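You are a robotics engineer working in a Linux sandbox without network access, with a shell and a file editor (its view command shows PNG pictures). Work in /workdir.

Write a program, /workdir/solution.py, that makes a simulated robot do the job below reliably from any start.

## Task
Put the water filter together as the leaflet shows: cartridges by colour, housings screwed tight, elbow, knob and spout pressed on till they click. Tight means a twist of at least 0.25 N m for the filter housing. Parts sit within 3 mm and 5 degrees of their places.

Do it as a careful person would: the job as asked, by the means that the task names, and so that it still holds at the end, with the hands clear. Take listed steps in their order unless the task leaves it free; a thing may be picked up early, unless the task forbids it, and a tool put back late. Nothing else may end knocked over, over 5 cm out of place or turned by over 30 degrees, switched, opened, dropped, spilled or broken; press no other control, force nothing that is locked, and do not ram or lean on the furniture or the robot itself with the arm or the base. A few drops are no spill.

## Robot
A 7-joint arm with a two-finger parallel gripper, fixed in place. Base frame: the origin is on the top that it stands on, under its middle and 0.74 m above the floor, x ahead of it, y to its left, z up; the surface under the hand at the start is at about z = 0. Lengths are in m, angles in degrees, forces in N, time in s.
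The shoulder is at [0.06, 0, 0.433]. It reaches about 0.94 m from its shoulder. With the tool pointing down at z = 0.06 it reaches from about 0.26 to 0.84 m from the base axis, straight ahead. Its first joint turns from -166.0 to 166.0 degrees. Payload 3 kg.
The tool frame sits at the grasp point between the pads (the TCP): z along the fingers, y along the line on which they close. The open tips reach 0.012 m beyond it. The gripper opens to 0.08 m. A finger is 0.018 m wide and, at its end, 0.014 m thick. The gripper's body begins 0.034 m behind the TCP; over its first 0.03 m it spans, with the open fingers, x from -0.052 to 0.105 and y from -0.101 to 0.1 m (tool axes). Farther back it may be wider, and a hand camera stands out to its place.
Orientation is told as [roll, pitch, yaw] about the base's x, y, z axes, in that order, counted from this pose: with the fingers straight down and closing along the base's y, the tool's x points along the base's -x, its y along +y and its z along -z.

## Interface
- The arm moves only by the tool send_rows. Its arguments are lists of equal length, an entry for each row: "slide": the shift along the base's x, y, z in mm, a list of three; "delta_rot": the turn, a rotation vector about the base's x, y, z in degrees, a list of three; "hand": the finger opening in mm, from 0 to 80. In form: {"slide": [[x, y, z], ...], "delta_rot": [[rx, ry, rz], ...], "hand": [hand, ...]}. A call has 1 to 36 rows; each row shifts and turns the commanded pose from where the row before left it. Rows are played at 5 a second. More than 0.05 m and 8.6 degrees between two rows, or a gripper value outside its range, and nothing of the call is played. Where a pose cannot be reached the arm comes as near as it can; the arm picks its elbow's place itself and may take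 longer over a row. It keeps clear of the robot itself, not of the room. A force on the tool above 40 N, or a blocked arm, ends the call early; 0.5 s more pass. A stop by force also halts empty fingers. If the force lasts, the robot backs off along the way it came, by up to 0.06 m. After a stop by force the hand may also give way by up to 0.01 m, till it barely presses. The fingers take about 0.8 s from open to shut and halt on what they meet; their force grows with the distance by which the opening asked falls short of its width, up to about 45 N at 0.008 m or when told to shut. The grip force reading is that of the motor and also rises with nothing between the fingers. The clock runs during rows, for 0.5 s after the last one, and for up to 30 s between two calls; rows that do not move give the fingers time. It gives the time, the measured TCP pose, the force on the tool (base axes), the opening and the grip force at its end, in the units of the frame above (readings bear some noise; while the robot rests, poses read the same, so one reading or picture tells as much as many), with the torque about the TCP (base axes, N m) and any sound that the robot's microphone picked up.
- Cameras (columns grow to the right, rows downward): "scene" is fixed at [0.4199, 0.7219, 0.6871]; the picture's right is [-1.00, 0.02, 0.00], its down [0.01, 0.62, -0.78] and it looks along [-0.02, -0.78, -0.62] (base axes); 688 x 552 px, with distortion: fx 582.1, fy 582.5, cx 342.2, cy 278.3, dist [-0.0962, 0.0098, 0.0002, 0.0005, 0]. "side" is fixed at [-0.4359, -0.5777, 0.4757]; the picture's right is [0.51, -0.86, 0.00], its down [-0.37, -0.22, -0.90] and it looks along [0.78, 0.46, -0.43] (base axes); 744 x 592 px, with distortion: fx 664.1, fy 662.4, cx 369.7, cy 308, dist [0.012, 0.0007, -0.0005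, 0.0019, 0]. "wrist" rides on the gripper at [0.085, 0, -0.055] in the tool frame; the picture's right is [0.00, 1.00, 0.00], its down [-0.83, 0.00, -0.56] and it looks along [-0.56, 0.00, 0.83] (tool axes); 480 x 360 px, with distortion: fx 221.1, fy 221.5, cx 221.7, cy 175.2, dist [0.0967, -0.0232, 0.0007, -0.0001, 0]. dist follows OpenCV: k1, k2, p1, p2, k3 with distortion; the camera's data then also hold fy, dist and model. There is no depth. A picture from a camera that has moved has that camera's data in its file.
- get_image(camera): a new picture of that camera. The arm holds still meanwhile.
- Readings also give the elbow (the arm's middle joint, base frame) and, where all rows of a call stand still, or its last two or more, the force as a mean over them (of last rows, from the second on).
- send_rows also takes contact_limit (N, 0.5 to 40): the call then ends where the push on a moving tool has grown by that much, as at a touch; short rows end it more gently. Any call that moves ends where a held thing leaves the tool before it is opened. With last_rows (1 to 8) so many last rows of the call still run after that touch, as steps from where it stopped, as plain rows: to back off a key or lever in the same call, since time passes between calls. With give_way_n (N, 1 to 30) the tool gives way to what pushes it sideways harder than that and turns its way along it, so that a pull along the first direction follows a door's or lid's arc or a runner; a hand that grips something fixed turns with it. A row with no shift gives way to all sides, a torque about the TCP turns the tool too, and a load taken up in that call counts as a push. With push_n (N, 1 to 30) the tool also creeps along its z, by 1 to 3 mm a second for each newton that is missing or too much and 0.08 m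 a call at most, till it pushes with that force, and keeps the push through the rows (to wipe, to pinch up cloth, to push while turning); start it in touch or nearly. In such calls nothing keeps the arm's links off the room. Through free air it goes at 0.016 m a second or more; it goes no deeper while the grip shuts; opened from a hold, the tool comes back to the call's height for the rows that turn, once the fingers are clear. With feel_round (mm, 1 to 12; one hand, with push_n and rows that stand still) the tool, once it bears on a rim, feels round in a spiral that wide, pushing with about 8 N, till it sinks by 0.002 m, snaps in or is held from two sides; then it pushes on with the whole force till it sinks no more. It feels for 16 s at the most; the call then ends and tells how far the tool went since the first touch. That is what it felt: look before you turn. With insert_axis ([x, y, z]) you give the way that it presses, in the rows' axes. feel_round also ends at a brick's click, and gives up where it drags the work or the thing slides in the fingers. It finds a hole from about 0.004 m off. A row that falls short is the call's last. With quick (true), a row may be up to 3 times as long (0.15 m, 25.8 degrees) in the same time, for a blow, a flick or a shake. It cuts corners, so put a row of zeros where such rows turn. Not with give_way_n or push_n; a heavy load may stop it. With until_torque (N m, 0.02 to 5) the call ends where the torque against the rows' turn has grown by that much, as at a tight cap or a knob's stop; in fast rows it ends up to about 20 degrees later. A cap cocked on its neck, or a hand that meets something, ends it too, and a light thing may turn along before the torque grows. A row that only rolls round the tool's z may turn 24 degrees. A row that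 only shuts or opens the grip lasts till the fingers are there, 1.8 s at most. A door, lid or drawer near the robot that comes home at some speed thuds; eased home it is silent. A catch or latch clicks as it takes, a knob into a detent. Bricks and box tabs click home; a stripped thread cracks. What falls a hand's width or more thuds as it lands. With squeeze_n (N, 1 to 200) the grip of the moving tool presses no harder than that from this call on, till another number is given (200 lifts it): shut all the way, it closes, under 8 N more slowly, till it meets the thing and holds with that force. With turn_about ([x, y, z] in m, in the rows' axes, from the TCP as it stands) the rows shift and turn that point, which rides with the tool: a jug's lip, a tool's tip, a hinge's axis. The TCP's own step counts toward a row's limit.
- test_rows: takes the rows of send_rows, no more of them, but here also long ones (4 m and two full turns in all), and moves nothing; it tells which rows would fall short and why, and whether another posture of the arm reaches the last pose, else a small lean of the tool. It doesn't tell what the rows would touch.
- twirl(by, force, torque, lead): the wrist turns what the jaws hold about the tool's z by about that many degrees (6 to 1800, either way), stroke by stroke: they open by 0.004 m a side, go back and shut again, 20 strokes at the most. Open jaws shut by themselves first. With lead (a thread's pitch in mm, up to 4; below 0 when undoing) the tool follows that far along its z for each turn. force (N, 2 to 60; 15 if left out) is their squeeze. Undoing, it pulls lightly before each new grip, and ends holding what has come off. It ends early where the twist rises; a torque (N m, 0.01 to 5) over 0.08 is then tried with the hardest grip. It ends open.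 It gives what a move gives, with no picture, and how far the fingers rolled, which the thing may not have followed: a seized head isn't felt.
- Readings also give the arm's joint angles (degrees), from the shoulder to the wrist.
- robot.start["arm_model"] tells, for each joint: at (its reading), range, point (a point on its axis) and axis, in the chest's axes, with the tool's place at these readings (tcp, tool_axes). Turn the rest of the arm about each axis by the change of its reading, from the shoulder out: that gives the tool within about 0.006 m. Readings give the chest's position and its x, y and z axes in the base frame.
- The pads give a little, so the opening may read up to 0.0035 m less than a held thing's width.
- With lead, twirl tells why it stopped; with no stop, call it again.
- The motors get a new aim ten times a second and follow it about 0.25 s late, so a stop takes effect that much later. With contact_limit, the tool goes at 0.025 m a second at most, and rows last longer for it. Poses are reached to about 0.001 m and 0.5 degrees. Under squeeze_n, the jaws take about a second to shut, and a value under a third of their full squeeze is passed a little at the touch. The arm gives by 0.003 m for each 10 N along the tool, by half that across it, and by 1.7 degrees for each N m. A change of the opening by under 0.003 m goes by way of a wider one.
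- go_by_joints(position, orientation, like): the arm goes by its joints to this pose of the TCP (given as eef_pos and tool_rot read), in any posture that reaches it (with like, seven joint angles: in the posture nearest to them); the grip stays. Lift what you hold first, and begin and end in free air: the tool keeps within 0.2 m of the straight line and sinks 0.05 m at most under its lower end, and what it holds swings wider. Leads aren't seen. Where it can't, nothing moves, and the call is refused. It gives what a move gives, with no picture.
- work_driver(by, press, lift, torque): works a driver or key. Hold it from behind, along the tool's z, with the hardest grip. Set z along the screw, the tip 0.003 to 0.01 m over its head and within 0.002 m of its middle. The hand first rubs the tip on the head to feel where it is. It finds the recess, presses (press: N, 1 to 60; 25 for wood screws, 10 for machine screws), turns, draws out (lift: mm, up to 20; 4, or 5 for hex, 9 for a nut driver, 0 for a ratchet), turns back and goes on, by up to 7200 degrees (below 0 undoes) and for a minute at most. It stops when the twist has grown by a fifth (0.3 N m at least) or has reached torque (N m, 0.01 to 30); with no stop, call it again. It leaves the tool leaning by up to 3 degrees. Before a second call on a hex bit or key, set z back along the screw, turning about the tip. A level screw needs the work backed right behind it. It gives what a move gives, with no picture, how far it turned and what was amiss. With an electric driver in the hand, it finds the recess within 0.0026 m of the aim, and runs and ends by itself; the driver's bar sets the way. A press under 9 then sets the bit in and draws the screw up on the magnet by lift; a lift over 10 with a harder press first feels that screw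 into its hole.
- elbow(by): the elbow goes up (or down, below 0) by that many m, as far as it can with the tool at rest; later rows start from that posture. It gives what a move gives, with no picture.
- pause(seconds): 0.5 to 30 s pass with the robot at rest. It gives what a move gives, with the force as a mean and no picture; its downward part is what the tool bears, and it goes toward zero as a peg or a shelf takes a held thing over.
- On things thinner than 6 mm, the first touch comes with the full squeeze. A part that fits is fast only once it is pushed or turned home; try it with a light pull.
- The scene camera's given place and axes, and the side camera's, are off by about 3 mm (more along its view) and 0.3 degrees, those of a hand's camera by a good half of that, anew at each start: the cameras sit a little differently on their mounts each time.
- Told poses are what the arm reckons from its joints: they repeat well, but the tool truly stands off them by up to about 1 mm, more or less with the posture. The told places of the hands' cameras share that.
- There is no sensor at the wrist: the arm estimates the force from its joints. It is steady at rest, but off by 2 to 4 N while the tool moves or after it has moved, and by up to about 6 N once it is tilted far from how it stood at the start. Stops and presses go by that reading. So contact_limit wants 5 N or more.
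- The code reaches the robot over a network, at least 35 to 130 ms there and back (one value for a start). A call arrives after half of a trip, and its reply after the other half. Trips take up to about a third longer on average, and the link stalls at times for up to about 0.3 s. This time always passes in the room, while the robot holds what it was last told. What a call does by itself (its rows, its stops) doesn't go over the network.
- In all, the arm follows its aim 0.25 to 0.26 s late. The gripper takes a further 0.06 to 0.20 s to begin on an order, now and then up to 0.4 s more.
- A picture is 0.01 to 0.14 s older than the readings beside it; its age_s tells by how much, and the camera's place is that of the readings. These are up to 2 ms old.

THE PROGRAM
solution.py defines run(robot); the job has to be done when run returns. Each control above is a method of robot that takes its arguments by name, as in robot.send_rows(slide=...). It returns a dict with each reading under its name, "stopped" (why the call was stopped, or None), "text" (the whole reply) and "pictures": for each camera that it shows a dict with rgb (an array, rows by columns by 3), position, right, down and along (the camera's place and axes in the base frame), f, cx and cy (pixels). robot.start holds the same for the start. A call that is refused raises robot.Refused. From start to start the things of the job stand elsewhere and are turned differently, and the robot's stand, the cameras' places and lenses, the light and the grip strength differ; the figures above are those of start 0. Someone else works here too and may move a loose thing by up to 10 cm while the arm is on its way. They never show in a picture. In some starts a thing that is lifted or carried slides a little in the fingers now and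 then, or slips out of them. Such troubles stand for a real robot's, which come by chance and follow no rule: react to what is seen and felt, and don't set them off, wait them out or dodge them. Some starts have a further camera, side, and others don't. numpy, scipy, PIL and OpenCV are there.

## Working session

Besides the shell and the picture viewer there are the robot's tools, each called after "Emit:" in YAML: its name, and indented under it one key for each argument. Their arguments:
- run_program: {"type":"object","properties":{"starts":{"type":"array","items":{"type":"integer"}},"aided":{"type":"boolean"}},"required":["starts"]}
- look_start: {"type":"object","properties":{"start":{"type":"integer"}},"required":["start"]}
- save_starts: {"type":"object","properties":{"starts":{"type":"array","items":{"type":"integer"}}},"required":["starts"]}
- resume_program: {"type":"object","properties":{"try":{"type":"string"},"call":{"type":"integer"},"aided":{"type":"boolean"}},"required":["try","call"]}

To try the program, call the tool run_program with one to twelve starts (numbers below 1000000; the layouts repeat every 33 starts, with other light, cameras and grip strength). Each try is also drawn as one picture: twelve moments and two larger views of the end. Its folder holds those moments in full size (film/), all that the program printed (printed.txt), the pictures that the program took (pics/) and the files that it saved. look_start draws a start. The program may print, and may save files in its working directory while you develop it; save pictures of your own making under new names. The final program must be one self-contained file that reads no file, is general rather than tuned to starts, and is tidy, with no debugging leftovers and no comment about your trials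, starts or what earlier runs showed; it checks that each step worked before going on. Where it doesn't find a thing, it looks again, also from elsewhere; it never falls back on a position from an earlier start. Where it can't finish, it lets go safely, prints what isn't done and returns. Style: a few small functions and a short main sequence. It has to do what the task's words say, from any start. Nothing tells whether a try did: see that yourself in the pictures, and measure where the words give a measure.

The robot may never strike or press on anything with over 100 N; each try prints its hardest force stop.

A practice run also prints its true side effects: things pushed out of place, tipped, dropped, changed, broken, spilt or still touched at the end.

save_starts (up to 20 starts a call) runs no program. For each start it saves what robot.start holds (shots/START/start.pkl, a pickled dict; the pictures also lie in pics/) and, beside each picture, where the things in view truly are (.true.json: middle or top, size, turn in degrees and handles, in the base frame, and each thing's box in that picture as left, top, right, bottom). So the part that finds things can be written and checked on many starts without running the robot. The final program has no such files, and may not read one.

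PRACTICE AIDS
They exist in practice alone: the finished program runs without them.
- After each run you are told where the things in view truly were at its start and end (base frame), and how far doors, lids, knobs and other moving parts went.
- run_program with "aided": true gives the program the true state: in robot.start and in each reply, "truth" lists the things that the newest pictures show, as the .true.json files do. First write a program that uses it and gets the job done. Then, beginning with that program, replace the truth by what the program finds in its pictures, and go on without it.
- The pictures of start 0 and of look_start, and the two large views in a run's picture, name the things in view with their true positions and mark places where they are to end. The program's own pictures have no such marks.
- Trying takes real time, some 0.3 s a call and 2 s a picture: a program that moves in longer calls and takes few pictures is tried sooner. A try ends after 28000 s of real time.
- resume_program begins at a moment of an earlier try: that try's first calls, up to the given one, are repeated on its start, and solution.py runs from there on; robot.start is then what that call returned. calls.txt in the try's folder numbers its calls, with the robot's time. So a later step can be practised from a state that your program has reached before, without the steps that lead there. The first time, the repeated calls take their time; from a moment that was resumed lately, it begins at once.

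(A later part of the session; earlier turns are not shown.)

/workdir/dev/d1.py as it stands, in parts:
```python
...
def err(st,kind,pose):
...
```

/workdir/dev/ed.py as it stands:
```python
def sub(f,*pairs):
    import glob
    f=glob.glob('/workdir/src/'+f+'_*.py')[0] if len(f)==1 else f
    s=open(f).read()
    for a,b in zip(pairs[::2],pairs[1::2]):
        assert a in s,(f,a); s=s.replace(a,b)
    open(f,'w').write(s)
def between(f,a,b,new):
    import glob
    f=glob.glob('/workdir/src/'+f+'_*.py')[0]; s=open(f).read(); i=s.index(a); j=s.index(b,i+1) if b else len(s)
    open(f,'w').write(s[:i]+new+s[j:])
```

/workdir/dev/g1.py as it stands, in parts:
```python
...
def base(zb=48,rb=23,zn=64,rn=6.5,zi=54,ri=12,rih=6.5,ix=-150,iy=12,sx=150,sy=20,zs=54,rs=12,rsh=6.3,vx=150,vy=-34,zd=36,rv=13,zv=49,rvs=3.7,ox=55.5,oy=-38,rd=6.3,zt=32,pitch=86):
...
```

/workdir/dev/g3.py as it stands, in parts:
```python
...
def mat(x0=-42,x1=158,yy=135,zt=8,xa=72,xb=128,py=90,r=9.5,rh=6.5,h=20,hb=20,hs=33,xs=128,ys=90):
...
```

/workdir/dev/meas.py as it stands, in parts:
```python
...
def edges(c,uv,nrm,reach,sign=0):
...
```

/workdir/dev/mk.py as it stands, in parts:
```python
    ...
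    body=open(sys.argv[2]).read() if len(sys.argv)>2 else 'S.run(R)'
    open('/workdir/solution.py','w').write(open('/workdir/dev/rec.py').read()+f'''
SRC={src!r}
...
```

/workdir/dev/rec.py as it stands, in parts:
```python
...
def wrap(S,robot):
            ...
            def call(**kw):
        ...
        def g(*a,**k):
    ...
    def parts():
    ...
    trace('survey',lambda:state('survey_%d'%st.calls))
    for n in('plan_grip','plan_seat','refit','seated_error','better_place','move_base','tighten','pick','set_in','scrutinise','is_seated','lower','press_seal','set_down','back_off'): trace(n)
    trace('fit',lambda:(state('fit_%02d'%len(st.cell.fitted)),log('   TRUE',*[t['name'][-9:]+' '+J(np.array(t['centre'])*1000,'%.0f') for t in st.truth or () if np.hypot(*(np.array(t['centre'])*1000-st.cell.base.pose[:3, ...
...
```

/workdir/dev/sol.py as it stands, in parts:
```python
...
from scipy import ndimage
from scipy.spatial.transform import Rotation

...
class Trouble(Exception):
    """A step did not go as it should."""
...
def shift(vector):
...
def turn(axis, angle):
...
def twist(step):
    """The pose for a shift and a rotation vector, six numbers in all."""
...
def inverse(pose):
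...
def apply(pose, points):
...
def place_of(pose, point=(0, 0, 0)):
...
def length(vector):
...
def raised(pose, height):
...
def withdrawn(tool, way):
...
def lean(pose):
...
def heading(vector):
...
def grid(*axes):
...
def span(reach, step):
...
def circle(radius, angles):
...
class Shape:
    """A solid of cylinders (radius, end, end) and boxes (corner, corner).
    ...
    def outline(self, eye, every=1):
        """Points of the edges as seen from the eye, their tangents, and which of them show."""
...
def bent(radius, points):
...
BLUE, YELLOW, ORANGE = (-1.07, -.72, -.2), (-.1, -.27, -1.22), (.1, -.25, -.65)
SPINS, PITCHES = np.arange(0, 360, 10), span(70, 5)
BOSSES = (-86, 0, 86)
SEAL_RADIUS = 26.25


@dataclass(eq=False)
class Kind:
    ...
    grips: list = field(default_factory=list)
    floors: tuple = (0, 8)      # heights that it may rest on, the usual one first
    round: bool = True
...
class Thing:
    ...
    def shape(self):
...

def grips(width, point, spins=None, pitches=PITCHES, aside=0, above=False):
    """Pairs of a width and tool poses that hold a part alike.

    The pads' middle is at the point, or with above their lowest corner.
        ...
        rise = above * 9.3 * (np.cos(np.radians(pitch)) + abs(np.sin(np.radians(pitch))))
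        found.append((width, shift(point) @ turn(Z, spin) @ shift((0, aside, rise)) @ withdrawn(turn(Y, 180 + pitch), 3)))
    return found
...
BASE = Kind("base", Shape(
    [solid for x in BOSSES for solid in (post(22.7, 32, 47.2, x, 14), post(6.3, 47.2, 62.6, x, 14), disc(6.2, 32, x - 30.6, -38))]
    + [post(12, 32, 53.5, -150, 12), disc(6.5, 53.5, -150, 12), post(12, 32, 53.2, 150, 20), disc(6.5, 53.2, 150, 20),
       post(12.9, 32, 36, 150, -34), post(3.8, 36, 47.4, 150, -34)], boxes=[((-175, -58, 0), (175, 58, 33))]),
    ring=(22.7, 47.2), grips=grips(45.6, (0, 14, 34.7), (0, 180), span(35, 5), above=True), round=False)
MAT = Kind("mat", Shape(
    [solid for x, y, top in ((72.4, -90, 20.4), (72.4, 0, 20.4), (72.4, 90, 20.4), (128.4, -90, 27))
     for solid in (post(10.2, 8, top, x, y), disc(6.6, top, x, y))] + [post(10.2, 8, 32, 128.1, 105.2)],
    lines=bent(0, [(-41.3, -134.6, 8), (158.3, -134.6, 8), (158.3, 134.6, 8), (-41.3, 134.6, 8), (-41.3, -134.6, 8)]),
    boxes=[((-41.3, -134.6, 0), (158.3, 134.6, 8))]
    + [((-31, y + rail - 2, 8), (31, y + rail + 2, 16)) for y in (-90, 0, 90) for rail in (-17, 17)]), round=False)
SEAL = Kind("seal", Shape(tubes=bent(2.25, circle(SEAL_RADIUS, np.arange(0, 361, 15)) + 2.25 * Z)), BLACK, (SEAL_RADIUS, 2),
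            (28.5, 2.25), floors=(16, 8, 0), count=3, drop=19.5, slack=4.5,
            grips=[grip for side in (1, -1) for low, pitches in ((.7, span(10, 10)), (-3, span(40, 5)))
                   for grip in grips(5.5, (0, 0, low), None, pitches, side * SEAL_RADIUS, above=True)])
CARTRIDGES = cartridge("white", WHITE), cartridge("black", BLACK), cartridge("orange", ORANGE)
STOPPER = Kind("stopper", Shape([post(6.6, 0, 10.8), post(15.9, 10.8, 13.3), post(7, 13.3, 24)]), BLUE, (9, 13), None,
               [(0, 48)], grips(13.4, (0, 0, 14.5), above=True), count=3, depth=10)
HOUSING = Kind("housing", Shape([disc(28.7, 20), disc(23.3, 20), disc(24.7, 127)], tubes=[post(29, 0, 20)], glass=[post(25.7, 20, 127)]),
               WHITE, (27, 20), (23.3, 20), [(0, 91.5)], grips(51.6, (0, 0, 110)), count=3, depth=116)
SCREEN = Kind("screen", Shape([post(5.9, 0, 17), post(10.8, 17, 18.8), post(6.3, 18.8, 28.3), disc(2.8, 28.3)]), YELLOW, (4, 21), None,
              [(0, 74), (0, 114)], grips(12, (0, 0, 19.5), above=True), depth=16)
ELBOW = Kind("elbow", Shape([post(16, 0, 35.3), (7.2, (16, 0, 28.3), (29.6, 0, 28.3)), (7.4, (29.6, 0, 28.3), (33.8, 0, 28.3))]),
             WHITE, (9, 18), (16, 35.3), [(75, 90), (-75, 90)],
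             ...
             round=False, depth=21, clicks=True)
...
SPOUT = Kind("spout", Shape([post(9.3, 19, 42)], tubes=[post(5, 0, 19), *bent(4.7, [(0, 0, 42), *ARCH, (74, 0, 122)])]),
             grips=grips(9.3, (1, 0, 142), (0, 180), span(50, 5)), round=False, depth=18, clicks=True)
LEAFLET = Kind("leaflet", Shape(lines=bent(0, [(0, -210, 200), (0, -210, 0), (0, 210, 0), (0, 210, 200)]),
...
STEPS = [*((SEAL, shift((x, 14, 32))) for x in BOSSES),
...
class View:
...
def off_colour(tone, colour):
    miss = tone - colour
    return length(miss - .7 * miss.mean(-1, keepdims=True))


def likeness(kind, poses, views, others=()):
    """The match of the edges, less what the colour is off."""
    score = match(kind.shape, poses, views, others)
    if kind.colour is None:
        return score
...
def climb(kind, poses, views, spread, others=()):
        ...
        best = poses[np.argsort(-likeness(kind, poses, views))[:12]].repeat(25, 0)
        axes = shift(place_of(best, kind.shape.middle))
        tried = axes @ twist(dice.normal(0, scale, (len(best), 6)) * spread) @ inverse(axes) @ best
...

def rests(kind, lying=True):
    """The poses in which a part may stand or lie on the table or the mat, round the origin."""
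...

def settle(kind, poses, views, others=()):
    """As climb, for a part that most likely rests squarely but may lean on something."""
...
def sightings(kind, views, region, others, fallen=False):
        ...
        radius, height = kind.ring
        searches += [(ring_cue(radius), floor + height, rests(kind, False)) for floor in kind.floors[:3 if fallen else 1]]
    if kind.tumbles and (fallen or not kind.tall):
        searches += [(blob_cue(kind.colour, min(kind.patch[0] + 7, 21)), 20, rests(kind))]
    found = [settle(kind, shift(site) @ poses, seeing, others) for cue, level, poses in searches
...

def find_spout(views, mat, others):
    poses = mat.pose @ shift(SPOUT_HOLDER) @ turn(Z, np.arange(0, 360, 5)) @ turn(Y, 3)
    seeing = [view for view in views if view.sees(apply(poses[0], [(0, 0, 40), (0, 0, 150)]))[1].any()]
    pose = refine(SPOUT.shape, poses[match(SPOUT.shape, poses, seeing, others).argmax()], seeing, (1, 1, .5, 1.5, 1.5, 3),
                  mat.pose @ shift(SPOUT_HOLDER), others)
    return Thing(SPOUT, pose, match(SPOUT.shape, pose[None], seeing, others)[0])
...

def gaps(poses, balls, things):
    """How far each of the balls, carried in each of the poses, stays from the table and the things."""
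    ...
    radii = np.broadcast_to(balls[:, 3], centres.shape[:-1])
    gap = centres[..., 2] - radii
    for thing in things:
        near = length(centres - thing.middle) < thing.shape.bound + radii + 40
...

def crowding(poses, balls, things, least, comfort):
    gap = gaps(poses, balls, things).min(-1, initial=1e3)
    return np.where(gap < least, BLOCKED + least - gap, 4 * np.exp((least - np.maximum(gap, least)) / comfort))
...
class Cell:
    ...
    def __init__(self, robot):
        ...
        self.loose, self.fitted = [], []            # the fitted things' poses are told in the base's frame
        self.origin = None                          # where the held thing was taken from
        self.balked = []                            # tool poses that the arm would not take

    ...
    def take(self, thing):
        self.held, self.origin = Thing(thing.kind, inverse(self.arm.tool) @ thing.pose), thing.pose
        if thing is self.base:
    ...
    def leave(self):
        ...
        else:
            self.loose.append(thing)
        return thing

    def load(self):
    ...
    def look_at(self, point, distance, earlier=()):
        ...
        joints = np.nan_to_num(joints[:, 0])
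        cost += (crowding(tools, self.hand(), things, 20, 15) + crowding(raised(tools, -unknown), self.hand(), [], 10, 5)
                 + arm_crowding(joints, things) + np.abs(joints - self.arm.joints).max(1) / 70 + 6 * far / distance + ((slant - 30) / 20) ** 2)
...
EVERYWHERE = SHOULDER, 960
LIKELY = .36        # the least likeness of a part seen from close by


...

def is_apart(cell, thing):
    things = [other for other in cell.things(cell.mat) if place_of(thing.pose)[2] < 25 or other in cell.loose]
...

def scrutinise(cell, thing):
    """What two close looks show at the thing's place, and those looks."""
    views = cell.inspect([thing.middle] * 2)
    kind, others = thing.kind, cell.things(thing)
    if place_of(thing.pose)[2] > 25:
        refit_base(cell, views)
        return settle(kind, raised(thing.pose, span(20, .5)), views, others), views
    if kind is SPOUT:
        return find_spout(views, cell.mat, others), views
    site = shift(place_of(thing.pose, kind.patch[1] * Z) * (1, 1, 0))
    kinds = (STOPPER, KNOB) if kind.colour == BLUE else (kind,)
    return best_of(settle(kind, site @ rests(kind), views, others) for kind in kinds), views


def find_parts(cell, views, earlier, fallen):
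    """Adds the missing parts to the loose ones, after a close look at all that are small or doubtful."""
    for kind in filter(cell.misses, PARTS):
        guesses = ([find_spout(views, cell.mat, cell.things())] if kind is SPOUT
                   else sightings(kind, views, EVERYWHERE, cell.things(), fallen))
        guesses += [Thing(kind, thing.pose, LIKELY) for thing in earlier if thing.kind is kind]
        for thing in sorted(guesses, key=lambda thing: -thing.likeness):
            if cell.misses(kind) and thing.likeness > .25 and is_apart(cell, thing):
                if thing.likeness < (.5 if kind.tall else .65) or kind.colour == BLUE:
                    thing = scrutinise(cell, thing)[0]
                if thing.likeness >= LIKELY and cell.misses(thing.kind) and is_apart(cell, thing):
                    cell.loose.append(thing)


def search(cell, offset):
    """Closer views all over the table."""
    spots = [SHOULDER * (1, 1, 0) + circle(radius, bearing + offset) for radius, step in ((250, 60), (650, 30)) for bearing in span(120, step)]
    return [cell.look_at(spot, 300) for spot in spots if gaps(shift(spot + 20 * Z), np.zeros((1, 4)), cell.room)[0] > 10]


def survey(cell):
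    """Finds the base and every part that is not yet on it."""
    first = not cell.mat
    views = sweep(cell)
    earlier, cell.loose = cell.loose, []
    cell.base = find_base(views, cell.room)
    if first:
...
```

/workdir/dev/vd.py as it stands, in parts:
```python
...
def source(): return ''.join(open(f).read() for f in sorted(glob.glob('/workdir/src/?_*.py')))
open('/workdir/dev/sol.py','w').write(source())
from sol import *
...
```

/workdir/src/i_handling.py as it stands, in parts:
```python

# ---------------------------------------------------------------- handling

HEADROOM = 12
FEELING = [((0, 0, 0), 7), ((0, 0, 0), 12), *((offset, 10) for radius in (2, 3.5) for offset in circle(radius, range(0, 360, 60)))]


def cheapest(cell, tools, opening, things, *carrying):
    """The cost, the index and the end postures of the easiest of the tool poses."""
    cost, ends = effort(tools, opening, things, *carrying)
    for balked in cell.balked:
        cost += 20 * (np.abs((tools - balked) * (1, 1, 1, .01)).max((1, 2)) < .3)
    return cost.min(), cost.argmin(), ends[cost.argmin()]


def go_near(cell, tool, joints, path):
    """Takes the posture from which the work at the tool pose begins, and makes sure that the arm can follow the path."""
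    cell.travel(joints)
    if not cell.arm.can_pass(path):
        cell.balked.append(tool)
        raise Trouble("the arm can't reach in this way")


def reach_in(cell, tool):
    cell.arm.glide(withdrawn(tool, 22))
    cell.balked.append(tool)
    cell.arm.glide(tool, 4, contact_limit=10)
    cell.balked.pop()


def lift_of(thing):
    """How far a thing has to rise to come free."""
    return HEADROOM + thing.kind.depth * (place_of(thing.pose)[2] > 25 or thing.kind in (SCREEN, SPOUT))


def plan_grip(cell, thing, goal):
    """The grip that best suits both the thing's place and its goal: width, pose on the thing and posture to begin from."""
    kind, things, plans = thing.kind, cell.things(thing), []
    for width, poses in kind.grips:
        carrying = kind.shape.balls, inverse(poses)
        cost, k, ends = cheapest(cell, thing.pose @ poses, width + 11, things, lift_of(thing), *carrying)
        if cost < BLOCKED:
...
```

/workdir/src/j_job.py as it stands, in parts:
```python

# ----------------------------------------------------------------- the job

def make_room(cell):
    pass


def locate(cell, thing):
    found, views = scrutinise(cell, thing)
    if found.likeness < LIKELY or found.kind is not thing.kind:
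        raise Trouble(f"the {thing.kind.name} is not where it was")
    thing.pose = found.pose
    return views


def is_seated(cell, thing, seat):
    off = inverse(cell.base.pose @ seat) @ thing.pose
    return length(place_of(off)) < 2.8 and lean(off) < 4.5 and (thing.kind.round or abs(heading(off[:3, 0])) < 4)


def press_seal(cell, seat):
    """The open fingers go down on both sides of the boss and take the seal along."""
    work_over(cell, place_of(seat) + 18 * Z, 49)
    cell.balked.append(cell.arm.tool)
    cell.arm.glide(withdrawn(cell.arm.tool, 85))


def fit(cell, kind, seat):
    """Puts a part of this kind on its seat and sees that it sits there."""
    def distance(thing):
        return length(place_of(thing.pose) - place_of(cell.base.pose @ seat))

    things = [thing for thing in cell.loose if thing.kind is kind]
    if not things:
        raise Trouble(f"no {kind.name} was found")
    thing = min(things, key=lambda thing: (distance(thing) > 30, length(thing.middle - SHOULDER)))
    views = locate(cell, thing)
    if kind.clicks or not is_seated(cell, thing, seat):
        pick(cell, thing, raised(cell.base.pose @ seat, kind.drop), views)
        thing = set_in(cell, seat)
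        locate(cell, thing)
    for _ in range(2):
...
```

View /workdir/tmp/a.png

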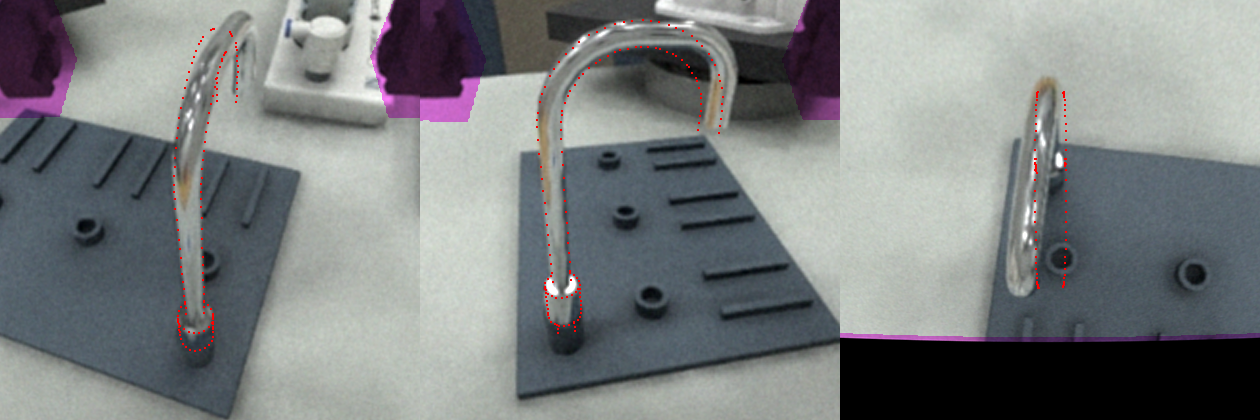

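```bash
cd /workdir/dev; cat > /tmp/e1.py <<'E'
import sys; sys.path.insert(0,'/workdir/dev')
from ed import *
sub('b','''    floors: tuple''','''    halo: Shape = None          # lines round a shiny thing, where there should be no edges
    floors: tuple''',
'''             grips=grips(9.3, (1, 0, 142), (0, 180), span(50, 5)), round=False''','''             halo=Shape(lines=bent(7.7, [(0, 0, 50), *ARCH, (74, 0, 122)])),
             grips=grips(9.3, (1, 0, 142), 0, span(50, 5)) + grips(9.3, (1, 0, 142), 180, span(50, 5), handicap=8),
             round=False''',
'''def grips(width, point, spins=None, pitches=PITCHES, aside=0, above=False):
    """Pairs of a width and tool poses that hold a part alike.
''','''def grips(width, point, spins=None, pitches=PITCHES, aside=0, above=False, handicap=0):
    """Sets of tool poses that hold a part alike, each with the width that it reads and its handicap.
''','''found.append((width, shift(point) @ turn(Z, spin) @ shift((0, aside, rise)) @ withdrawn(turn(Y, 180 + pitch), 3)))''',
'''found.append((shift(point) @ turn(Z, spin) @ shift((0, aside, rise)) @ withdrawn(turn(Y, 180 + pitch), 3), width, handicap))''',
'''for low, pitches in ((.7, span(10, 10)), (-3, span(40, 5)))
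                   for grip in grips(5.5, (0, 0, low), None, pitches, side * SEAL_RADIUS, above=True)])''',
'''for low, pitches in ((.7, [0]), (-3, span(40, 5)))
                   for grip in grips(4.6, (0, 0, low), None, pitches, side * SEAL_RADIUS, above=True, handicap=20 * (low > 0))])''')
sub('d','''    miss = tone - colour
    return length(miss - .7 * miss.mean(-1, keepdims=True))''','''    miss = tone - colour
    shade = miss.mean(-1, keepdims=True)
    return length(.3 * shade + (miss - shade) / (.45 + length(colour - np.mean(colour))))''',
'''    """The match of the edges, less what the colour is off."""
    score = match(kind.shape, poses, views, others)
''','''    """The match of the edges, less what the colour is off and less stray edges close by."""
    score = match(kind.shape, poses, views, others)
    if kind.halo:
        score -= .7 * match(kind.halo, poses, views, others)
''','axes = shift(place_of(best, kind.shape.middle))','axes = shift(place_of(best, kind.shape.middle * Z))')
between('d','def find_spout',None,'''def find_spout(views, mat, others):
    poses = mat.pose @ shift(SPOUT_HOLDER) @ turn(Z, np.arange(0, 360, 2)) @ turn(Y, 2)
    seeing = [view for view in views if view.sees(apply(poses[0], [(0, 0, 40), (0, 0, 150)]))[1].any()]
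    return climb(SPOUT, poses, seeing, (1, 1, .5, .7, .7, 2), others)
''')
E
python3 /tmp/e1.py; cat > t3.py <<'E'
from vd import *
print(SPOUT.grips[10][0][0])
c=state('017_start1','fit_15')
sp=[t for t in c.loose if t.kind is SPOUT][0]
for run,a,b in(('017_start1',296,297),('017_start1',296,298),('017_start1',297,298),('017_start1',1,23),('016_start0',1,23),('016_start29',1,23),('017_start26',1,23)):
    c=state(run); V=views(run,a,b); f=find_spout(V,c.mat,c.things(*[t for t in c.loose if t.kind is SPOUT])); print(run,a,P6(f.pose)[:3],'yaw %.1f lean %.1f'%(heading(f.pose[:3,0]),lean(f.pose)),f.pose[:2,2]*57,'%.2f'%f.likeness,[t['yaw']-90 for t in V[0].truth+V[-1].truth if 'spout' in t['name']][:1])
c=state('017_start1'); V=views('017_start1',1,23); c.loose=[]
from d1 import err
for k in PARTS[1:]:
    S=sightings(k,V,EVERYWHERE,c.things()); print(k.name,*['%.2f(%.0f,%.0f°)'%(t.likeness,err(1,k,t.pose)[0],lean(t.pose)) for t in S])
    for t in S:
        if c.misses(k) and is_apart(c,t): c.loose.append(t)
E
OMP_NUM_THREADS=1 python3 t3.py
```

```text
Traceback (most recent call last):
  File "/workdir/dev/t3.py", line 1, in <module>
    from vd import *
  File "/workdir/dev/vd.py", line 4, in <module>
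    from sol import *
  File "/workdir/dev/sol.py", line 282, in <module>
    halo=Shape(lines=bent(7.7, [(0, 0, 50), *ARCH, (74, 0, 122)])),
         ~~~~~^^^^^^^^^^^^^^^^^^^^^^^^^^^^^^^^^^^^^^^^^^^^^^^^^^^^
  File "/workdir/dev/sol.py", line 116, in __init__
    self.middle = (corners.min(0) + corners.max(0)) / 2
                   ~~~~~~~~~~~^^^
ValueError: zero-size array to reduction operation minimum which has no identity
```

```bash
cd /workdir/dev; cat > /tmp/e1.py <<'E'
import sys; sys.path.insert(0,'/workdir/dev')
from ed import *
sub('b','halo=Shape(lines=bent','halo=Shape(glass=(), tubes=bent') if 0 else None
sub('b','halo=Shape(lines=bent','halo=Shape(glass=bent','# lines round a shiny thing, where there should be no edges','# a shell round a shiny thing, where there should be no edges')
E
python3 /tmp/e1.py; OMP_NUM_THREADS=1 python3 t3.py
```

```text
[[ -1.   0.   0.   1.]
 [  0.   1.   0.   0.]
 [ -0.   0.  -1. 145.]
 [  0.   0.   0.   1.]]
017_start1 296 [  70.02 -454.6    15.24] yaw 41.8 lean 2.5 [1.41 2.04] 0.48 [41.0]
017_start1 296 [  70.01 -453.97   15.52] yaw 42.1 lean 2.1 [1.43 1.58] 0.40 [41.0]
017_start1 297 [  70.07 -454.39   15.59] yaw 39.8 lean 2.4 [1.51 1.81] 0.45 [41.0]
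017_start1 1 [  69.42 -452.61   14.68] yaw 41.4 lean 2.2 [1.98 0.83] 0.40 [41.0]
016_start0 1 [ 180.28 -422.75   14.39] yaw 42.3 lean 2.1 [1.84 0.96] 0.52 [43.0]
016_start29 1 [368.6    0.52  12.8 ] yaw 86.1 lean 1.2 [0.29 1.2 ] 0.46 [87.0]
017_start26 1 [419.87  20.06  14.66] yaw 88.7 lean 2.3 [0.13 2.32] 0.42 [90.0]
seal 0.69(2,0°) 0.66(1,0°) 0.65(1,0°) 0.54(766,0°) 0.45(618,0°) 0.44(588,0°)
white cartridge 0.63(1,0°) 0.53(93,0°) 0.25(266,0°) -0.16(1166,0°)
black cartridge 0.85(1,0°) 0.25(95,0°) 0.25(260,0°) -0.21(1250,0°)
orange cartridge 0.75(1,0°) 0.45(260,0°) 0.37(266,0°) 0.11(1129,0°)
housing 0.61(3,0°) 0.60(2,0°) 0.50(2,0°) 0.47(98,0°) 0.03(595,0°) 0.02(599,0°)
stopper 0.63(4,48°) 0.62(1,0°) 0.62(2,48°) 0.50(134,31°) 0.14(1019,48°) 0.12(1064,48°)
knob 0.80(999,28°) 0.78(999,27°) 0.69(999,0°) 0.61(999,24°)
screen 0.57(1,0°) 0.33(664,114°) 0.28(660,114°) 0.06(239,114°)
elbow 0.41(6,20°) 0.20(976,0°) 0.12(108,90°) 0.07(233,0°) 0.01(252,0°) -0.00(92,0°) -0.01(242,90°) -0.09(383,0°)
```

```bash
cd /workdir/dev; cat > /tmp/e1.py <<'E'
import sys; sys.path.insert(0,'/workdir/dev')
from ed import *
between('d','def rests','def settle','''def rests(kind, tumbles):
    """The poses round the origin in which a part may stand or lie on the table or the mat."""
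    poses = np.concatenate([turn(Z, SPINS if tip or not kind.round else [0]) @ turn(Y, tip) @ turn(Z, roll) for roll, tip in tumbles])
    poses = poses @ shift(-kind.patch[1] * Z)
    rims = np.vstack([kind.shape.outline(1e4 * eye)[0] for eye in (X, Y)])
    poses = raised(poses, -apply(poses, rims)[..., 2].min(1))
    offsets = span(4 * round(kind.shape.bound / 28), 4)
    return (shift(grid(offsets, offsets, kind.floors))[:, None] @ poses).reshape(-1, 4, 4)


''')
sub('d','rests(kind, False)','rests(kind, [UPRIGHT])','20, rests(kind))]','20, rests(kind, [UPRIGHT, *kind.tumbles]))]')
sub('b','''SEAL_RADIUS = 26.25
''','''SEAL_RADIUS = 26.25
UPRIGHT = 0, 0
''')
sub('e','''def gaps(poses, balls, things):''','''def gaps(poses, balls, things, floor=0):''','gap = centres[..., 2] - radii\n','gap = centres[..., 2] - radii - floor\n',
'''def crowding(poses, balls, things, least, comfort):
    gap = gaps(poses, balls, things)''','''def crowding(poses, balls, things, least, comfort, floor=0):
    gap = gaps(poses, balls, things, floor)''')
sub('g','crowding(raised(tools, -unknown), self.hand(), [], 10, 5)','crowding(tools, self.hand(), [], 10, 5, unknown)',
'''        self.origin = None                          # where the held thing was taken from
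''','''        self.focus = None                           # the thing being worked on, where it last stood
''','''self.held, self.origin = Thing(thing.kind, inverse(self.arm.tool) @ thing.pose), thing.pose''','''self.held = Thing(thing.kind, inverse(self.arm.tool) @ thing.pose)''',
'''            self.loose.append(thing)
        return thing''','''            self.loose.append(thing)
        self.focus = thing
        return thing''')
between('h','def scrutinise',None,'''def scrutinise(cell, thing):
    """What two close looks show at the thing's place, and those looks."""
    views = cell.inspect([thing.middle] * 2)
    kind, others = thing.kind, cell.things(thing)
    if place_of(thing.pose)[2] > 25:
        refit_base(cell, views)
        poses = raised(thing.pose, span(20, .5))[:, None] @ turn(Z, [0] if kind.round else span(12, 2))
        return settle(kind, poses.reshape(-1, 4, 4), views, others), views
    if kind is SPOUT:
        return find_spout(views, cell.mat, others), views
    site = shift(place_of(thing.pose, kind.patch[1] * Z) * (1, 1, 0))
    found = [settle(kind, site @ rests(kind, [tumble]), views, others)
             for kind in ((STOPPER, KNOB) if kind.colour == BLUE else [kind]) for tumble in (UPRIGHT, *kind.tumbles)]
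    return max(found, key=lambda thing: thing.likeness - .05 * (lean(thing.pose) > 5)), views


def find_parts(cell, views, region, earlier, fallen):
    """Adds the missing parts to the loose ones, after a close look at all that are doubtful or alike."""
    for kind in filter(cell.misses, PARTS):
        guesses = ([find_spout(views, cell.mat, cell.things())] if kind is SPOUT
                   else sightings(kind, views, region, cell.things(), fallen))
        guesses += [Thing(kind, thing.pose, .45) for thing in earlier if thing.kind is kind]
        for thing in sorted(guesses, key=lambda thing: -thing.likeness):
            if cell.misses(kind) and thing.likeness > .25 and is_apart(cell, thing):
                if thing.likeness < (.5 if kind.tall else .6) or kind.colour == BLUE or fallen:
                    thing = scrutinise(cell, thing)[0]
                if is_likely(thing) and cell.misses(thing.kind) and is_apart(cell, thing):
                    cell.loose.append(thing)


def search(cell, offset):
    """Closer views all over the table."""
    spots = [SHOULDER * (1, 1, 0) + circle(radius, bearing + offset) for radius, step in ((250, 60), (650, 30)) for bearing in span(120, step)]
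    return [cell.look_at(spot, 300) for spot in spots if gaps(shift(spot + 20 * Z), np.zeros((1, 4)), cell.room)[0] > 10]


def survey(cell):
    """Finds the base and every part that is not yet on it."""
    first = not cell.mat
    views = sweep(cell)
    earlier, cell.loose = [*cell.loose, *filter(None, [cell.focus])], []
    cell.base = find_base(views, cell.room)
    if first:
        map_room(cell, views)
        views = calibrate(cell, views)
    find_parts(cell, views, EVERYWHERE, earlier, not first)
    for offset in (0, 15):
        if any(map(cell.misses, PARTS)):
            views += search(cell, offset)
            find_parts(cell, views, EVERYWHERE, earlier, True)


def find_again(cell, thing):
    """Looks round the place where a part was last known to be."""
    cell.loose = [other for other in cell.loose if other is not thing]
    place = thing.middle * (1, 1, 0)
    find_parts(cell, cell.inspect([place] * 3, 300), (place, 200), [thing], True)
''')
sub('h','''LIKELY = .36        # the least likeness of a part seen from close by
''','','''def is_apart(cell, thing):''','''def is_likely(thing):
    """Glass and chrome show fewer clear edges than the other parts."""
    return thing.likeness > (.25 if thing.kind is SPOUT or thing.kind is HOUSING and place_of(thing.pose)[2] > 25 else .36)


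def is_apart(cell, thing):''')
open('/workdir/src/i_handling.py','w').write('''

# ---------------------------------------------------------------- handling

HEADROOM = 12
FEELING = [(0, 0, 0), (0, 0, 0), *circle(2, range(0, 360, 60)), *circle(3.5, range(30, 360, 60))]


def cheapest(cell, tools, opening, things, *carrying):
    """The cost, the index and the end postures of the easiest of the tool poses."""
    cost, ends = effort(tools, opening, things, *carrying)
    for balked in cell.balked:
        cost += 20 * (np.abs((tools - balked) * (1, 1, 1, .01)).max((1, 2)) < .3)
    return cost.min(), cost.argmin(), ends[cost.argmin()]


def go_near(cell, tool, joints, path):
    """Takes the posture from which the work at the tool pose begins, and makes sure that the arm can follow the path."""
    cell.travel(joints)
    if not cell.arm.can_pass(path):
        cell.balked.append(tool)
        raise Trouble("the arm can't reach in this way")


def ease_to(cell, tool):
    """The last stretch, which ends at a touch."""
    cell.arm.slide(tool, 4, contact_limit=10)
    if length(place_of(cell.arm.tool - tool)) > 2.5:
        cell.balked.append(tool)
        raise Trouble("something is in the fingers' way")


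def lift_of(thing):
    """How far a thing has to rise to come free."""
    return HEADROOM + thing.kind.depth * (place_of(thing.pose)[2] > 25 or thing.kind in (SCREEN, SPOUT))


def plan_grip(cell, thing, goal):
    """The grip that best suits both the thing's place and its goal: pose on the thing, width and posture to begin from."""
    kind, things, plans = thing.kind, cell.things(thing), []
    for poses, width, handicap in kind.grips:
        carrying = kind.shape.balls, inverse(poses)
        cost, k, ends = cheapest(cell, thing.pose @ poses, width + 11, things, lift_of(thing), *carrying)
        if cost < BLOCKED:
            cost += handicap + cheapest(cell, goal @ poses, width + kind.slack, things, kind.depth + HEADROOM, *carrying)[0]
            plans.append((cost, poses[k], width, ends[0]))
    cost, *plan = min(plans, key=lambda plan: plan[0], default=[BLOCKED])
    if cost >= BLOCKED:
        raise Trouble(f"there is no way to grip the {kind.name}")
    return plan


def pick(cell, thing, goal, views):
    """Takes up a thing, which the views show, in a grip that can bring it to the goal."""
    arm, others = cell.arm, cell.things(thing)
    grip, width, joints = plan_grip(cell, thing, goal)
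    arm.grip(width + 11)
    tool = thing.pose @ grip
    go_near(cell, tool, joints, [tool, *way_out(tool, lift_of(thing))])
    thing.pose = refine(thing.shape, thing.pose, [*views, arm.view()], (1.5, 1.5, .3, .5, .5, 1), others=others)
    arm.glide(withdrawn(thing.pose @ grip, 25))
    if match(thing.shape, thing.pose[None], [arm.view()], others)[0] < .1:
        raise Trouble(f"the {thing.kind.name} is not where it was")
    ease_to(cell, thing.pose @ grip)
    arm.grip(0)
    if abs(arm.width - width) > 2.5:
        arm.grip(width + 11)
        raise Trouble(f"the grip missed the {thing.kind.name}")
    cell.take(thing)


def refit_held(cell, view):
    """Finds how the held thing sits between the fingers, where it may have slid down or swung."""
    shape, others = cell.held.shape, cell.things()
    axes = shift(place_of(view.tool)) @ turn(Z, heading(view.tool[:3, 1]) - 90)
    slips = grid([0], [0], np.arange(-14, 5), [0], span(20, 1), [0])
    poses = axes @ twist(slips) @ inverse(axes) @ view.tool @ cell.held.pose
    pose = poses[np.argmax(match(shape, poses, [view], others) - length(slips) / 60)]
    cell.held.pose = inverse(view.tool) @ refine(shape, pose, [view], (.5, .4, 1, .5, 1.5, 1), axes, others)


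def carry(cell, goal):
    """Brings the held thing near the goal; gives the goal, turned about its axis as suits the arm."""
    kind, rise = cell.held.kind, cell.held.kind.depth + HEADROOM
    goals = goal @ turn(Z, SPINS if kind.round else [0])
    tools = goals @ inverse(cell.held.pose)
    cost, k, ends = cheapest(cell, tools, cell.arm.width + kind.slack, cell.things(), rise, kind.shape.balls, cell.held.pose)
    if cost >= BLOCKED:
        raise Trouble(f"the {kind.name} can't be set down in this grip")
    go_near(cell, tools[k], ends[1], [raised(tools[k], rise), tools[k], withdrawn(tools[k], 85)])
    return goals[k]


def shortfall(cell, goal):
    """The way from the held thing's foot to the goal."""
    return place_of(goal - cell.arm.tool @ cell.held.pose)


def lower(cell, aim):
    """Slides the held thing into the place that aim gives, feeling round for the hole where it lands on a rim."""
    arm, rim = cell.arm, cell.held.kind.depth
    arm.glide(raised(aim() @ inverse(cell.held.pose), rim + HEADROOM))
    for count, offset in enumerate(FEELING):
        goal = shift(offset) @ aim()
        arm.glide(raised(goal @ inverse(cell.held.pose), rim + 7))
        for height, pace in [(rim + 3, 2), *[(20, 5), (7, 3)] * (rim > 30), (-1, 2)]:
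            arm.slide(shift(shortfall(cell, raised(goal, height))) @ arm.tool, pace, contact_limit=12 if count == 1 else 8)
            if arm.stopped:
                break
        rim = -shortfall(cell, goal)[2]
        if rim < 4:
            return
        arm.nudge(HEADROOM * Z)
    raise Trouble(f"the {cell.held.kind.name} does not go in")


def press(arm, clicks):
    """Pushes the held part down till it has clicked once more, and eases off again."""
    idle = arm.push
    for _ in range(14):
        if arm.clicks == clicks and arm.push - idle < 26:
            arm.nudge(-1.2 * Z)
    arm.nudge(max(arm.push - idle - 3, 0) / 3.3 * Z)


def let_go(cell):
    arm = cell.arm
    arm.grip(arm.width + cell.held.kind.slack)
    thing = cell.leave()
    arm.glide(withdrawn(arm.tool, 85))
    return thing


def set_down(cell, goal):
    def aim():
        refit_held(cell, cell.arm.view())
        return goal

    goal = carry(cell, goal)
    lower(cell, aim)
    return let_go(cell)


def set_in(cell, seat):
    """Brings the held part to its seat on the base, steering by the pictures, and leaves it there."""
    def aim():
        view = cell.arm.view()
        refit_base(cell, [view])
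        refit_held(cell, view)
        return cell.base.pose @ seat

    kind, clicks = cell.held.kind, cell.arm.clicks
    seat = inverse(cell.base.pose) @ carry(cell, raised(cell.base.pose @ seat, kind.drop))
    lower(cell, aim)
    if kind.clicks:
        press(cell.arm, clicks)
    thing = let_go(cell)
    if kind.clicks and cell.arm.clicks == clicks:
        raise Trouble(f"the {kind.name} does not click")
    return thing


def hover_over(cell, poses, opening, *but):
    """Brings the open hand to just above the easiest of some poses on the base, and gives that pose."""
    cell.arm.grip(opening)
    cost, k, ends = cheapest(cell, cell.base.pose @ poses, opening, cell.things(*but))
    if cost >= BLOCKED:
        raise Trouble("there is no room to work over the base")
    tool = cell.base.pose @ poses[k]
    go_near(cell, tool, ends[0], [tool])
    refit_base(cell, [cell.arm.view()])
    cell.arm.glide(withdrawn(cell.base.pose @ poses[k], 25))
    return cell.base.pose @ poses[k]
''')
open('/workdir/src/j_job.py','w').write('''

# ----------------------------------------------------------------- the job

TRIES = 5
DOWN = turn(Y, 180)
FOOTPRINT = grid(span(175, 14), span(58, 14.5), [11], [0])
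HAND_ROOM = np.array([(x, 14, 230, 120) for x in BOSSES] + [(x, 14, 170, 110) for x in (-230, 210)])


def awkwardness(cell, poses):
    """How ill each of the poses would suit the base while it is worked on."""
    far = length(apply(poses, [(x, 14, 0) for x in (-150, *BOSSES, 150)])[..., :2] - SHOULDER[:2])
    return (((np.maximum(320 - far, 0) / 25) ** 2 + (np.maximum(far - 680, 0) / 40) ** 2).sum(1)
            + crowding(poses, HAND_ROOM, cell.room, -60, 25))


def better_place(cell):
    """A handier pose for the base, on free table among the other things, with a free way to it."""
    here, others = cell.base.pose, cell.things(cell.base)
    moves = grid(span(210, 15), span(210, 15), [0], [0], [0], span(45, 7.5))
    poses = here @ twist(moves)
    known = np.vstack([apply(here, FOOTPRINT[:, :3]), apply(cell.mat.pose, MAT.shape.edges[0]), [thing.middle for thing in cell.loose]])
    fence = ConvexHull(known[:, :2]).equations
    corners = apply(poses, grid((-175, 175), (-58, 58), [0]))[..., :2]
    poses, moves = (column[(corners @ fence[:, :2].T + fence[:, 2]).max((1, 2)) < 25] for column in (poses, moves))
    cost = awkwardness(cell, poses) + length(moves * (1, 1, 1, 1, 1, 3)) / 80 + 2 * moves.any(1)
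    best, least = here, awkwardness(cell, here[None])[0]
    for k in np.argsort(cost):
        if cost[k] < least and cost[k] + (crowd := crowding(poses[k], FOOTPRINT, others, 8, 12, -100)) < least:
            way = raised(here @ twist(np.linspace(0, moves[k], 8)), 40)
            if gaps(way, FOOTPRINT, others).min() > 8:
                best, least = poses[k], cost[k] + crowd
    return best


def make_room(cell):
    """Moves the base, if it stands too near to the robot to be worked on."""
    arm, goal = cell.arm, better_place(cell)
    if goal is cell.base.pose:
        return
    cell.focus = cell.base
    views = cell.inspect([cell.base.middle])
    refit_base(cell, views)
    pick(cell, cell.base, goal, views)
    goal = goal @ inverse(cell.held.pose)
    for pose in raised(arm.tool, 40), raised(goal, 40), raised(goal, 8):
        arm.slide(pose, 10)
    arm.slide(raised(goal, -2), 2)
    let_go(cell)
    poses = raised(cell.base.pose, -place_of(cell.base.pose)[2])
    flat = shift(place_of(poses)) @ turn(Z, heading(poses[:3, 0]))
    views = cell.inspect(apply(flat, [(-90, 0, 50), (90, 0, 50)]))
    cell.base = sure_of(climb(BASE, flat[None], views, (4, 4, 0, 0, 0, 3), cell.things(cell.base)), .3, "base")


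def locate(cell, thing):
    """Brings a loose part's pose up to date; gives the views of it."""
    cell.focus = thing
    found, views = scrutinise(cell, thing)
    if not is_likely(found) or found.kind is not thing.kind:
        raise Trouble(f"the {thing.kind.name} is not where it was")
    thing.pose = found.pose
    return views


def off_seat(cell, thing, seat):
    return inverse(cell.base.pose @ seat) @ thing.pose


def is_seated(cell, thing, seat):
    off = off_seat(cell, thing, seat)
    slack = (1, 1, .5) if thing.kind is HOUSING else 1
    return length(place_of(off) * slack) < 2.8 and lean(off) < 4.5 and (thing.kind.round or abs(heading(off[:3, 0])) < 4)


def coax_seal(cell, seal, seat):
    """Centres a seal that hangs on its boss between the closing fingers, and then pushes it down with their tips."""
    arm, off = cell.arm, off_seat(cell, seal, seat)
    spins = heading(off[:2, 2] + place_of(off)[:2] / 50) + 90 + np.array([0, 180, -20, 20, 160, 200])
    tool = hover_over(cell, seat @ shift(place_of(off) * (.5, .5, 0) + 13.5 * Z) @ turn(Z, spins) @ DOWN, 70, seal)
    arm.slide(tool, 4, contact_limit=10)
    tool[:2, 3] = place_of(cell.base.pose @ seat)[:2]
    arm.opening = 56
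    arm.slide(tool, 1)
    arm.grip(64)
    arm.glide(raised(tool, 24))
    arm.grip(49)
    arm.glide(raised(tool, 19))
    arm.slide(raised(tool, 4.5), 3, contact_limit=10)
    arm.glide(raised(tool, 85))
    seal.pose = cell.base.pose @ seat


def fit(cell, kind, seat):
    """Puts a part of this kind on its seat and sees that it sits there."""
    things = [thing for thing in cell.loose if thing.kind is kind]
    if not things:
        raise Trouble(f"no {kind.name} was found")
    thing = min(things, key=lambda thing: (length(place_of(off_seat(cell, thing, seat))) > 35, length(thing.middle - SHOULDER)))
    views = locate(cell, thing)
    hanging = kind is SEAL and length(place_of(off_seat(cell, thing, seat))) < 25
    if kind.clicks or not (hanging or is_seated(cell, thing, seat)):
        pick(cell, thing, raised(cell.base.pose @ seat, kind.drop), views)
        for pose in way_out(cell.arm.tool, lift_of(thing))[1::2]:
            cell.arm.glide(pose)
        thing = set_in(cell, seat)
        locate(cell, thing)
    for _ in range(2):
        if kind is SEAL and not is_seated(cell, thing, seat):
            coax_seal(cell, thing, seat)
            locate(cell, thing)
    if not is_seated(cell, thing, seat):
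        raise Trouble(f"the {kind.name} does not sit right")
    cell.loose.remove(thing)
    cell.fitted.append(Thing(kind, seat))
    cell.focus = None


def tighten(cell):
    """Screws the last housing down till it resists, and sees that it has gone all the way."""
    arm, housing = cell.arm, cell.fitted[-1]
    ease_to(cell, hover_over(cell, raised(housing.pose, 107) @ turn(Z, SPINS) @ DOWN, 63))
    for _ in range(3):
        arm.call("twirl", by=1500, force=30, torque=.45, lead=2.7)
        if arm.stopped or "rose to the torque" in arm.text:
            break
    tight, arm.opening = "rose to the torque" in arm.text, arm.width
    arm.glide(withdrawn(arm.tool, 85))
    views = cell.inspect([place_of(cell.base.pose @ housing.pose, 20 * Z)] * 2)
    refit_base(cell, views)
    poses = raised(housing.pose, np.arange(33, 50, .5) - place_of(housing.pose)[2])
    housing.pose = poses[match(HOUSING.shape, cell.base.pose @ poses, views, cell.things()).argmax()]
    if not tight or place_of(housing.pose)[2] > 39:
        raise Trouble("the housing is not tight")


def back_off(cell):
    """Brings the hand out into the open; what it still holds goes back to where it was taken from."""
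    arm = cell.arm
    if cell.held and arm.width < 2:
        cell.leave()
    if cell.held:
        arm.slide(raised(arm.tool, cell.held.kind.depth + HEADROOM), 5, contact_limit=12)
        set_down(cell, cell.focus.pose)
    elif place_of(arm.tool)[2] < 250:
        arm.slide(withdrawn(arm.tool, 85))


def achieve(cell, step, *arguments):
    """Does a step. After a failure it looks for the part again, and if need be surveys the whole table."""
    for attempt in range(TRIES):
        try:
            if attempt:
                back_off(cell)
            if attempt and cell.focus and cell.focus.kind is not BASE:
                find_again(cell, cell.focus)
            if attempt == 3 or not cell.mat or any(map(cell.misses, PARTS)):
                survey(cell)
            return step(cell, *arguments)
        except Trouble as trouble:
            print(f"Attempt {attempt + 1}: {trouble}.")
    raise Trouble("too many attempts have failed")


def run(robot):
    cell = Cell(robot)
    try:
        achieve(cell, make_room)
        for kind, seat in STEPS:
            achieve(cell, fit, kind, seat)
            if kind is HOUSING:
                achieve(cell, tighten)
        print("The filter is put together.")
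    except Trouble as trouble:
        print(f"Stopped, as {trouble}. Not fitted:", ", ".join(kind.name for kind, _ in STEPS[len(cell.fitted):]))
''')
sub('a','from scipy.spatial.transform','from scipy.spatial import ConvexHull\nfrom scipy.spatial.transform')
sub('/workdir/dev/rec.py',"'press_seal'","'coax_seal','make_room','find_again'")
E
python3 /tmp/e1.py; cat > t3.py <<'E'
from vd import *
import time
def plan_all(c,verbose=True):
    t0=time.time(); g=better_place(c); out=['awk %.1f->%.1f'%(awkwardness(c,c.base.pose[None])[0],awkwardness(c,g[None])[0]),str(P6(inverse(c.base.pose)@g)[[0,1,5]].round()),'%.0fs'%(time.time()-t0)]
    def cost(t,goal):
        kind, things, plans = t.kind, c.things(t), []
        for poses, width, handicap in kind.grips:
            carrying = kind.shape.balls, inverse(poses)
            a, k, ends = cheapest(c, t.pose @ poses, width + 11, things, lift_of(t), *carrying)
            b=cheapest(c, goal @ poses, width + kind.slack, things, kind.depth + HEADROOM, *carrying)[0] if a<100 else 100
            plans.append((a+b+handicap,a,b,180-lean(t.pose@poses[k])))
        return '%s %.0f+%.0f/%.0f°'%(kind.name[:3],*min(plans)[1:])
    if g is not c.base.pose: out.append(cost(c.base,g)); c.base.pose=g
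    for kind,seat in STEPS:
        T=[t for t in c.loose if t.kind is kind]
        if T:
            t=min(T,key=lambda t:length(t.middle-SHOULDER)); out.append(cost(t,raised(c.base.pose@seat,kind.drop))); c.loose.remove(t)
        c.fitted.append(Thing(kind,seat))
        if kind is HOUSING:
            e=effort(c.base.pose@raised(seat,107)@turn(Z,SPINS)@DOWN,63,c.things())[0]; out.append('tw %.0f/%d'%(e.min(),(e>=100).sum()))
    return ' '.join(out)
if __name__=='__main__':
    for run in sys.argv[1:]:
        c=state(run)
        if run=='016_start0': c.loose=[t for t in c.loose if t.kind is not ELBOW]+[Thing(ELBOW,shift((-100,-216,0))@turn(Z,171))]
        print(run,plan_all(c))
E
cp t3.py p1.py; OMP_NUM_THREADS=1 python3 p1.py 016_start0 017_start1 017_start26
```

```text
016_start0 awk 53.7->0.3 [ 15.  30. -45.] 0s bas 1+2/10° sea 1+3/25° sea 1+3/20° sea 2+3/30° whi 0+0/15° bla 0+0/10° ora 0+0/5° sto 1+1/25° sto 0+1/10° sto 0+1/5° hou 0+0/15° tw 3/0 hou 0+1/10° tw 2/0 hou 0+0/5° tw 2/0 scr 1+2/25° elb 1+3/30° kno 1+1/9° spo 1+1/23°Traceback (most recent call last):
  File "/workdir/dev/p1.py", line 26, in <module>
    print(run,plan_all(c))
              ~~~~~~~~^^^
  File "/workdir/dev/p1.py", line 4, in plan_all
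    t0=time.time(); g=better_place(c); out=['awk %.1f->%.1f'%(awkwardness(c,c.base.pose[None])[0],awkwardness(c,g[None])[0]),str(P6(inverse(c.base.pose)@g)[[0,1,5]].round()),'%.0fs'%(time.time()-t0)]
                      ~~~~~~~~~~~~^^^
  File "/workdir/dev/sol.py", line 1200, in better_place
    known = np.vstack([apply(here, FOOTPRINT[:, :3]), apply(cell.mat.pose, MAT.shape.edges[0]), [thing.middle for thing in cell.loose]])
    return _nx.concatenate(arrs, 0, dtype=dtype, casting=casting)
           ~~~~~~~~~~~~~~~^^^^^^^^^^^^^^^^^^^^^^^^^^^^^^^^^^^^^^^
ValueError: all the input array dimensions except for the concatenation axis must match exactly, but along dimension 1, the array at index 0 has size 3 and the array at index 2 has size 0
```

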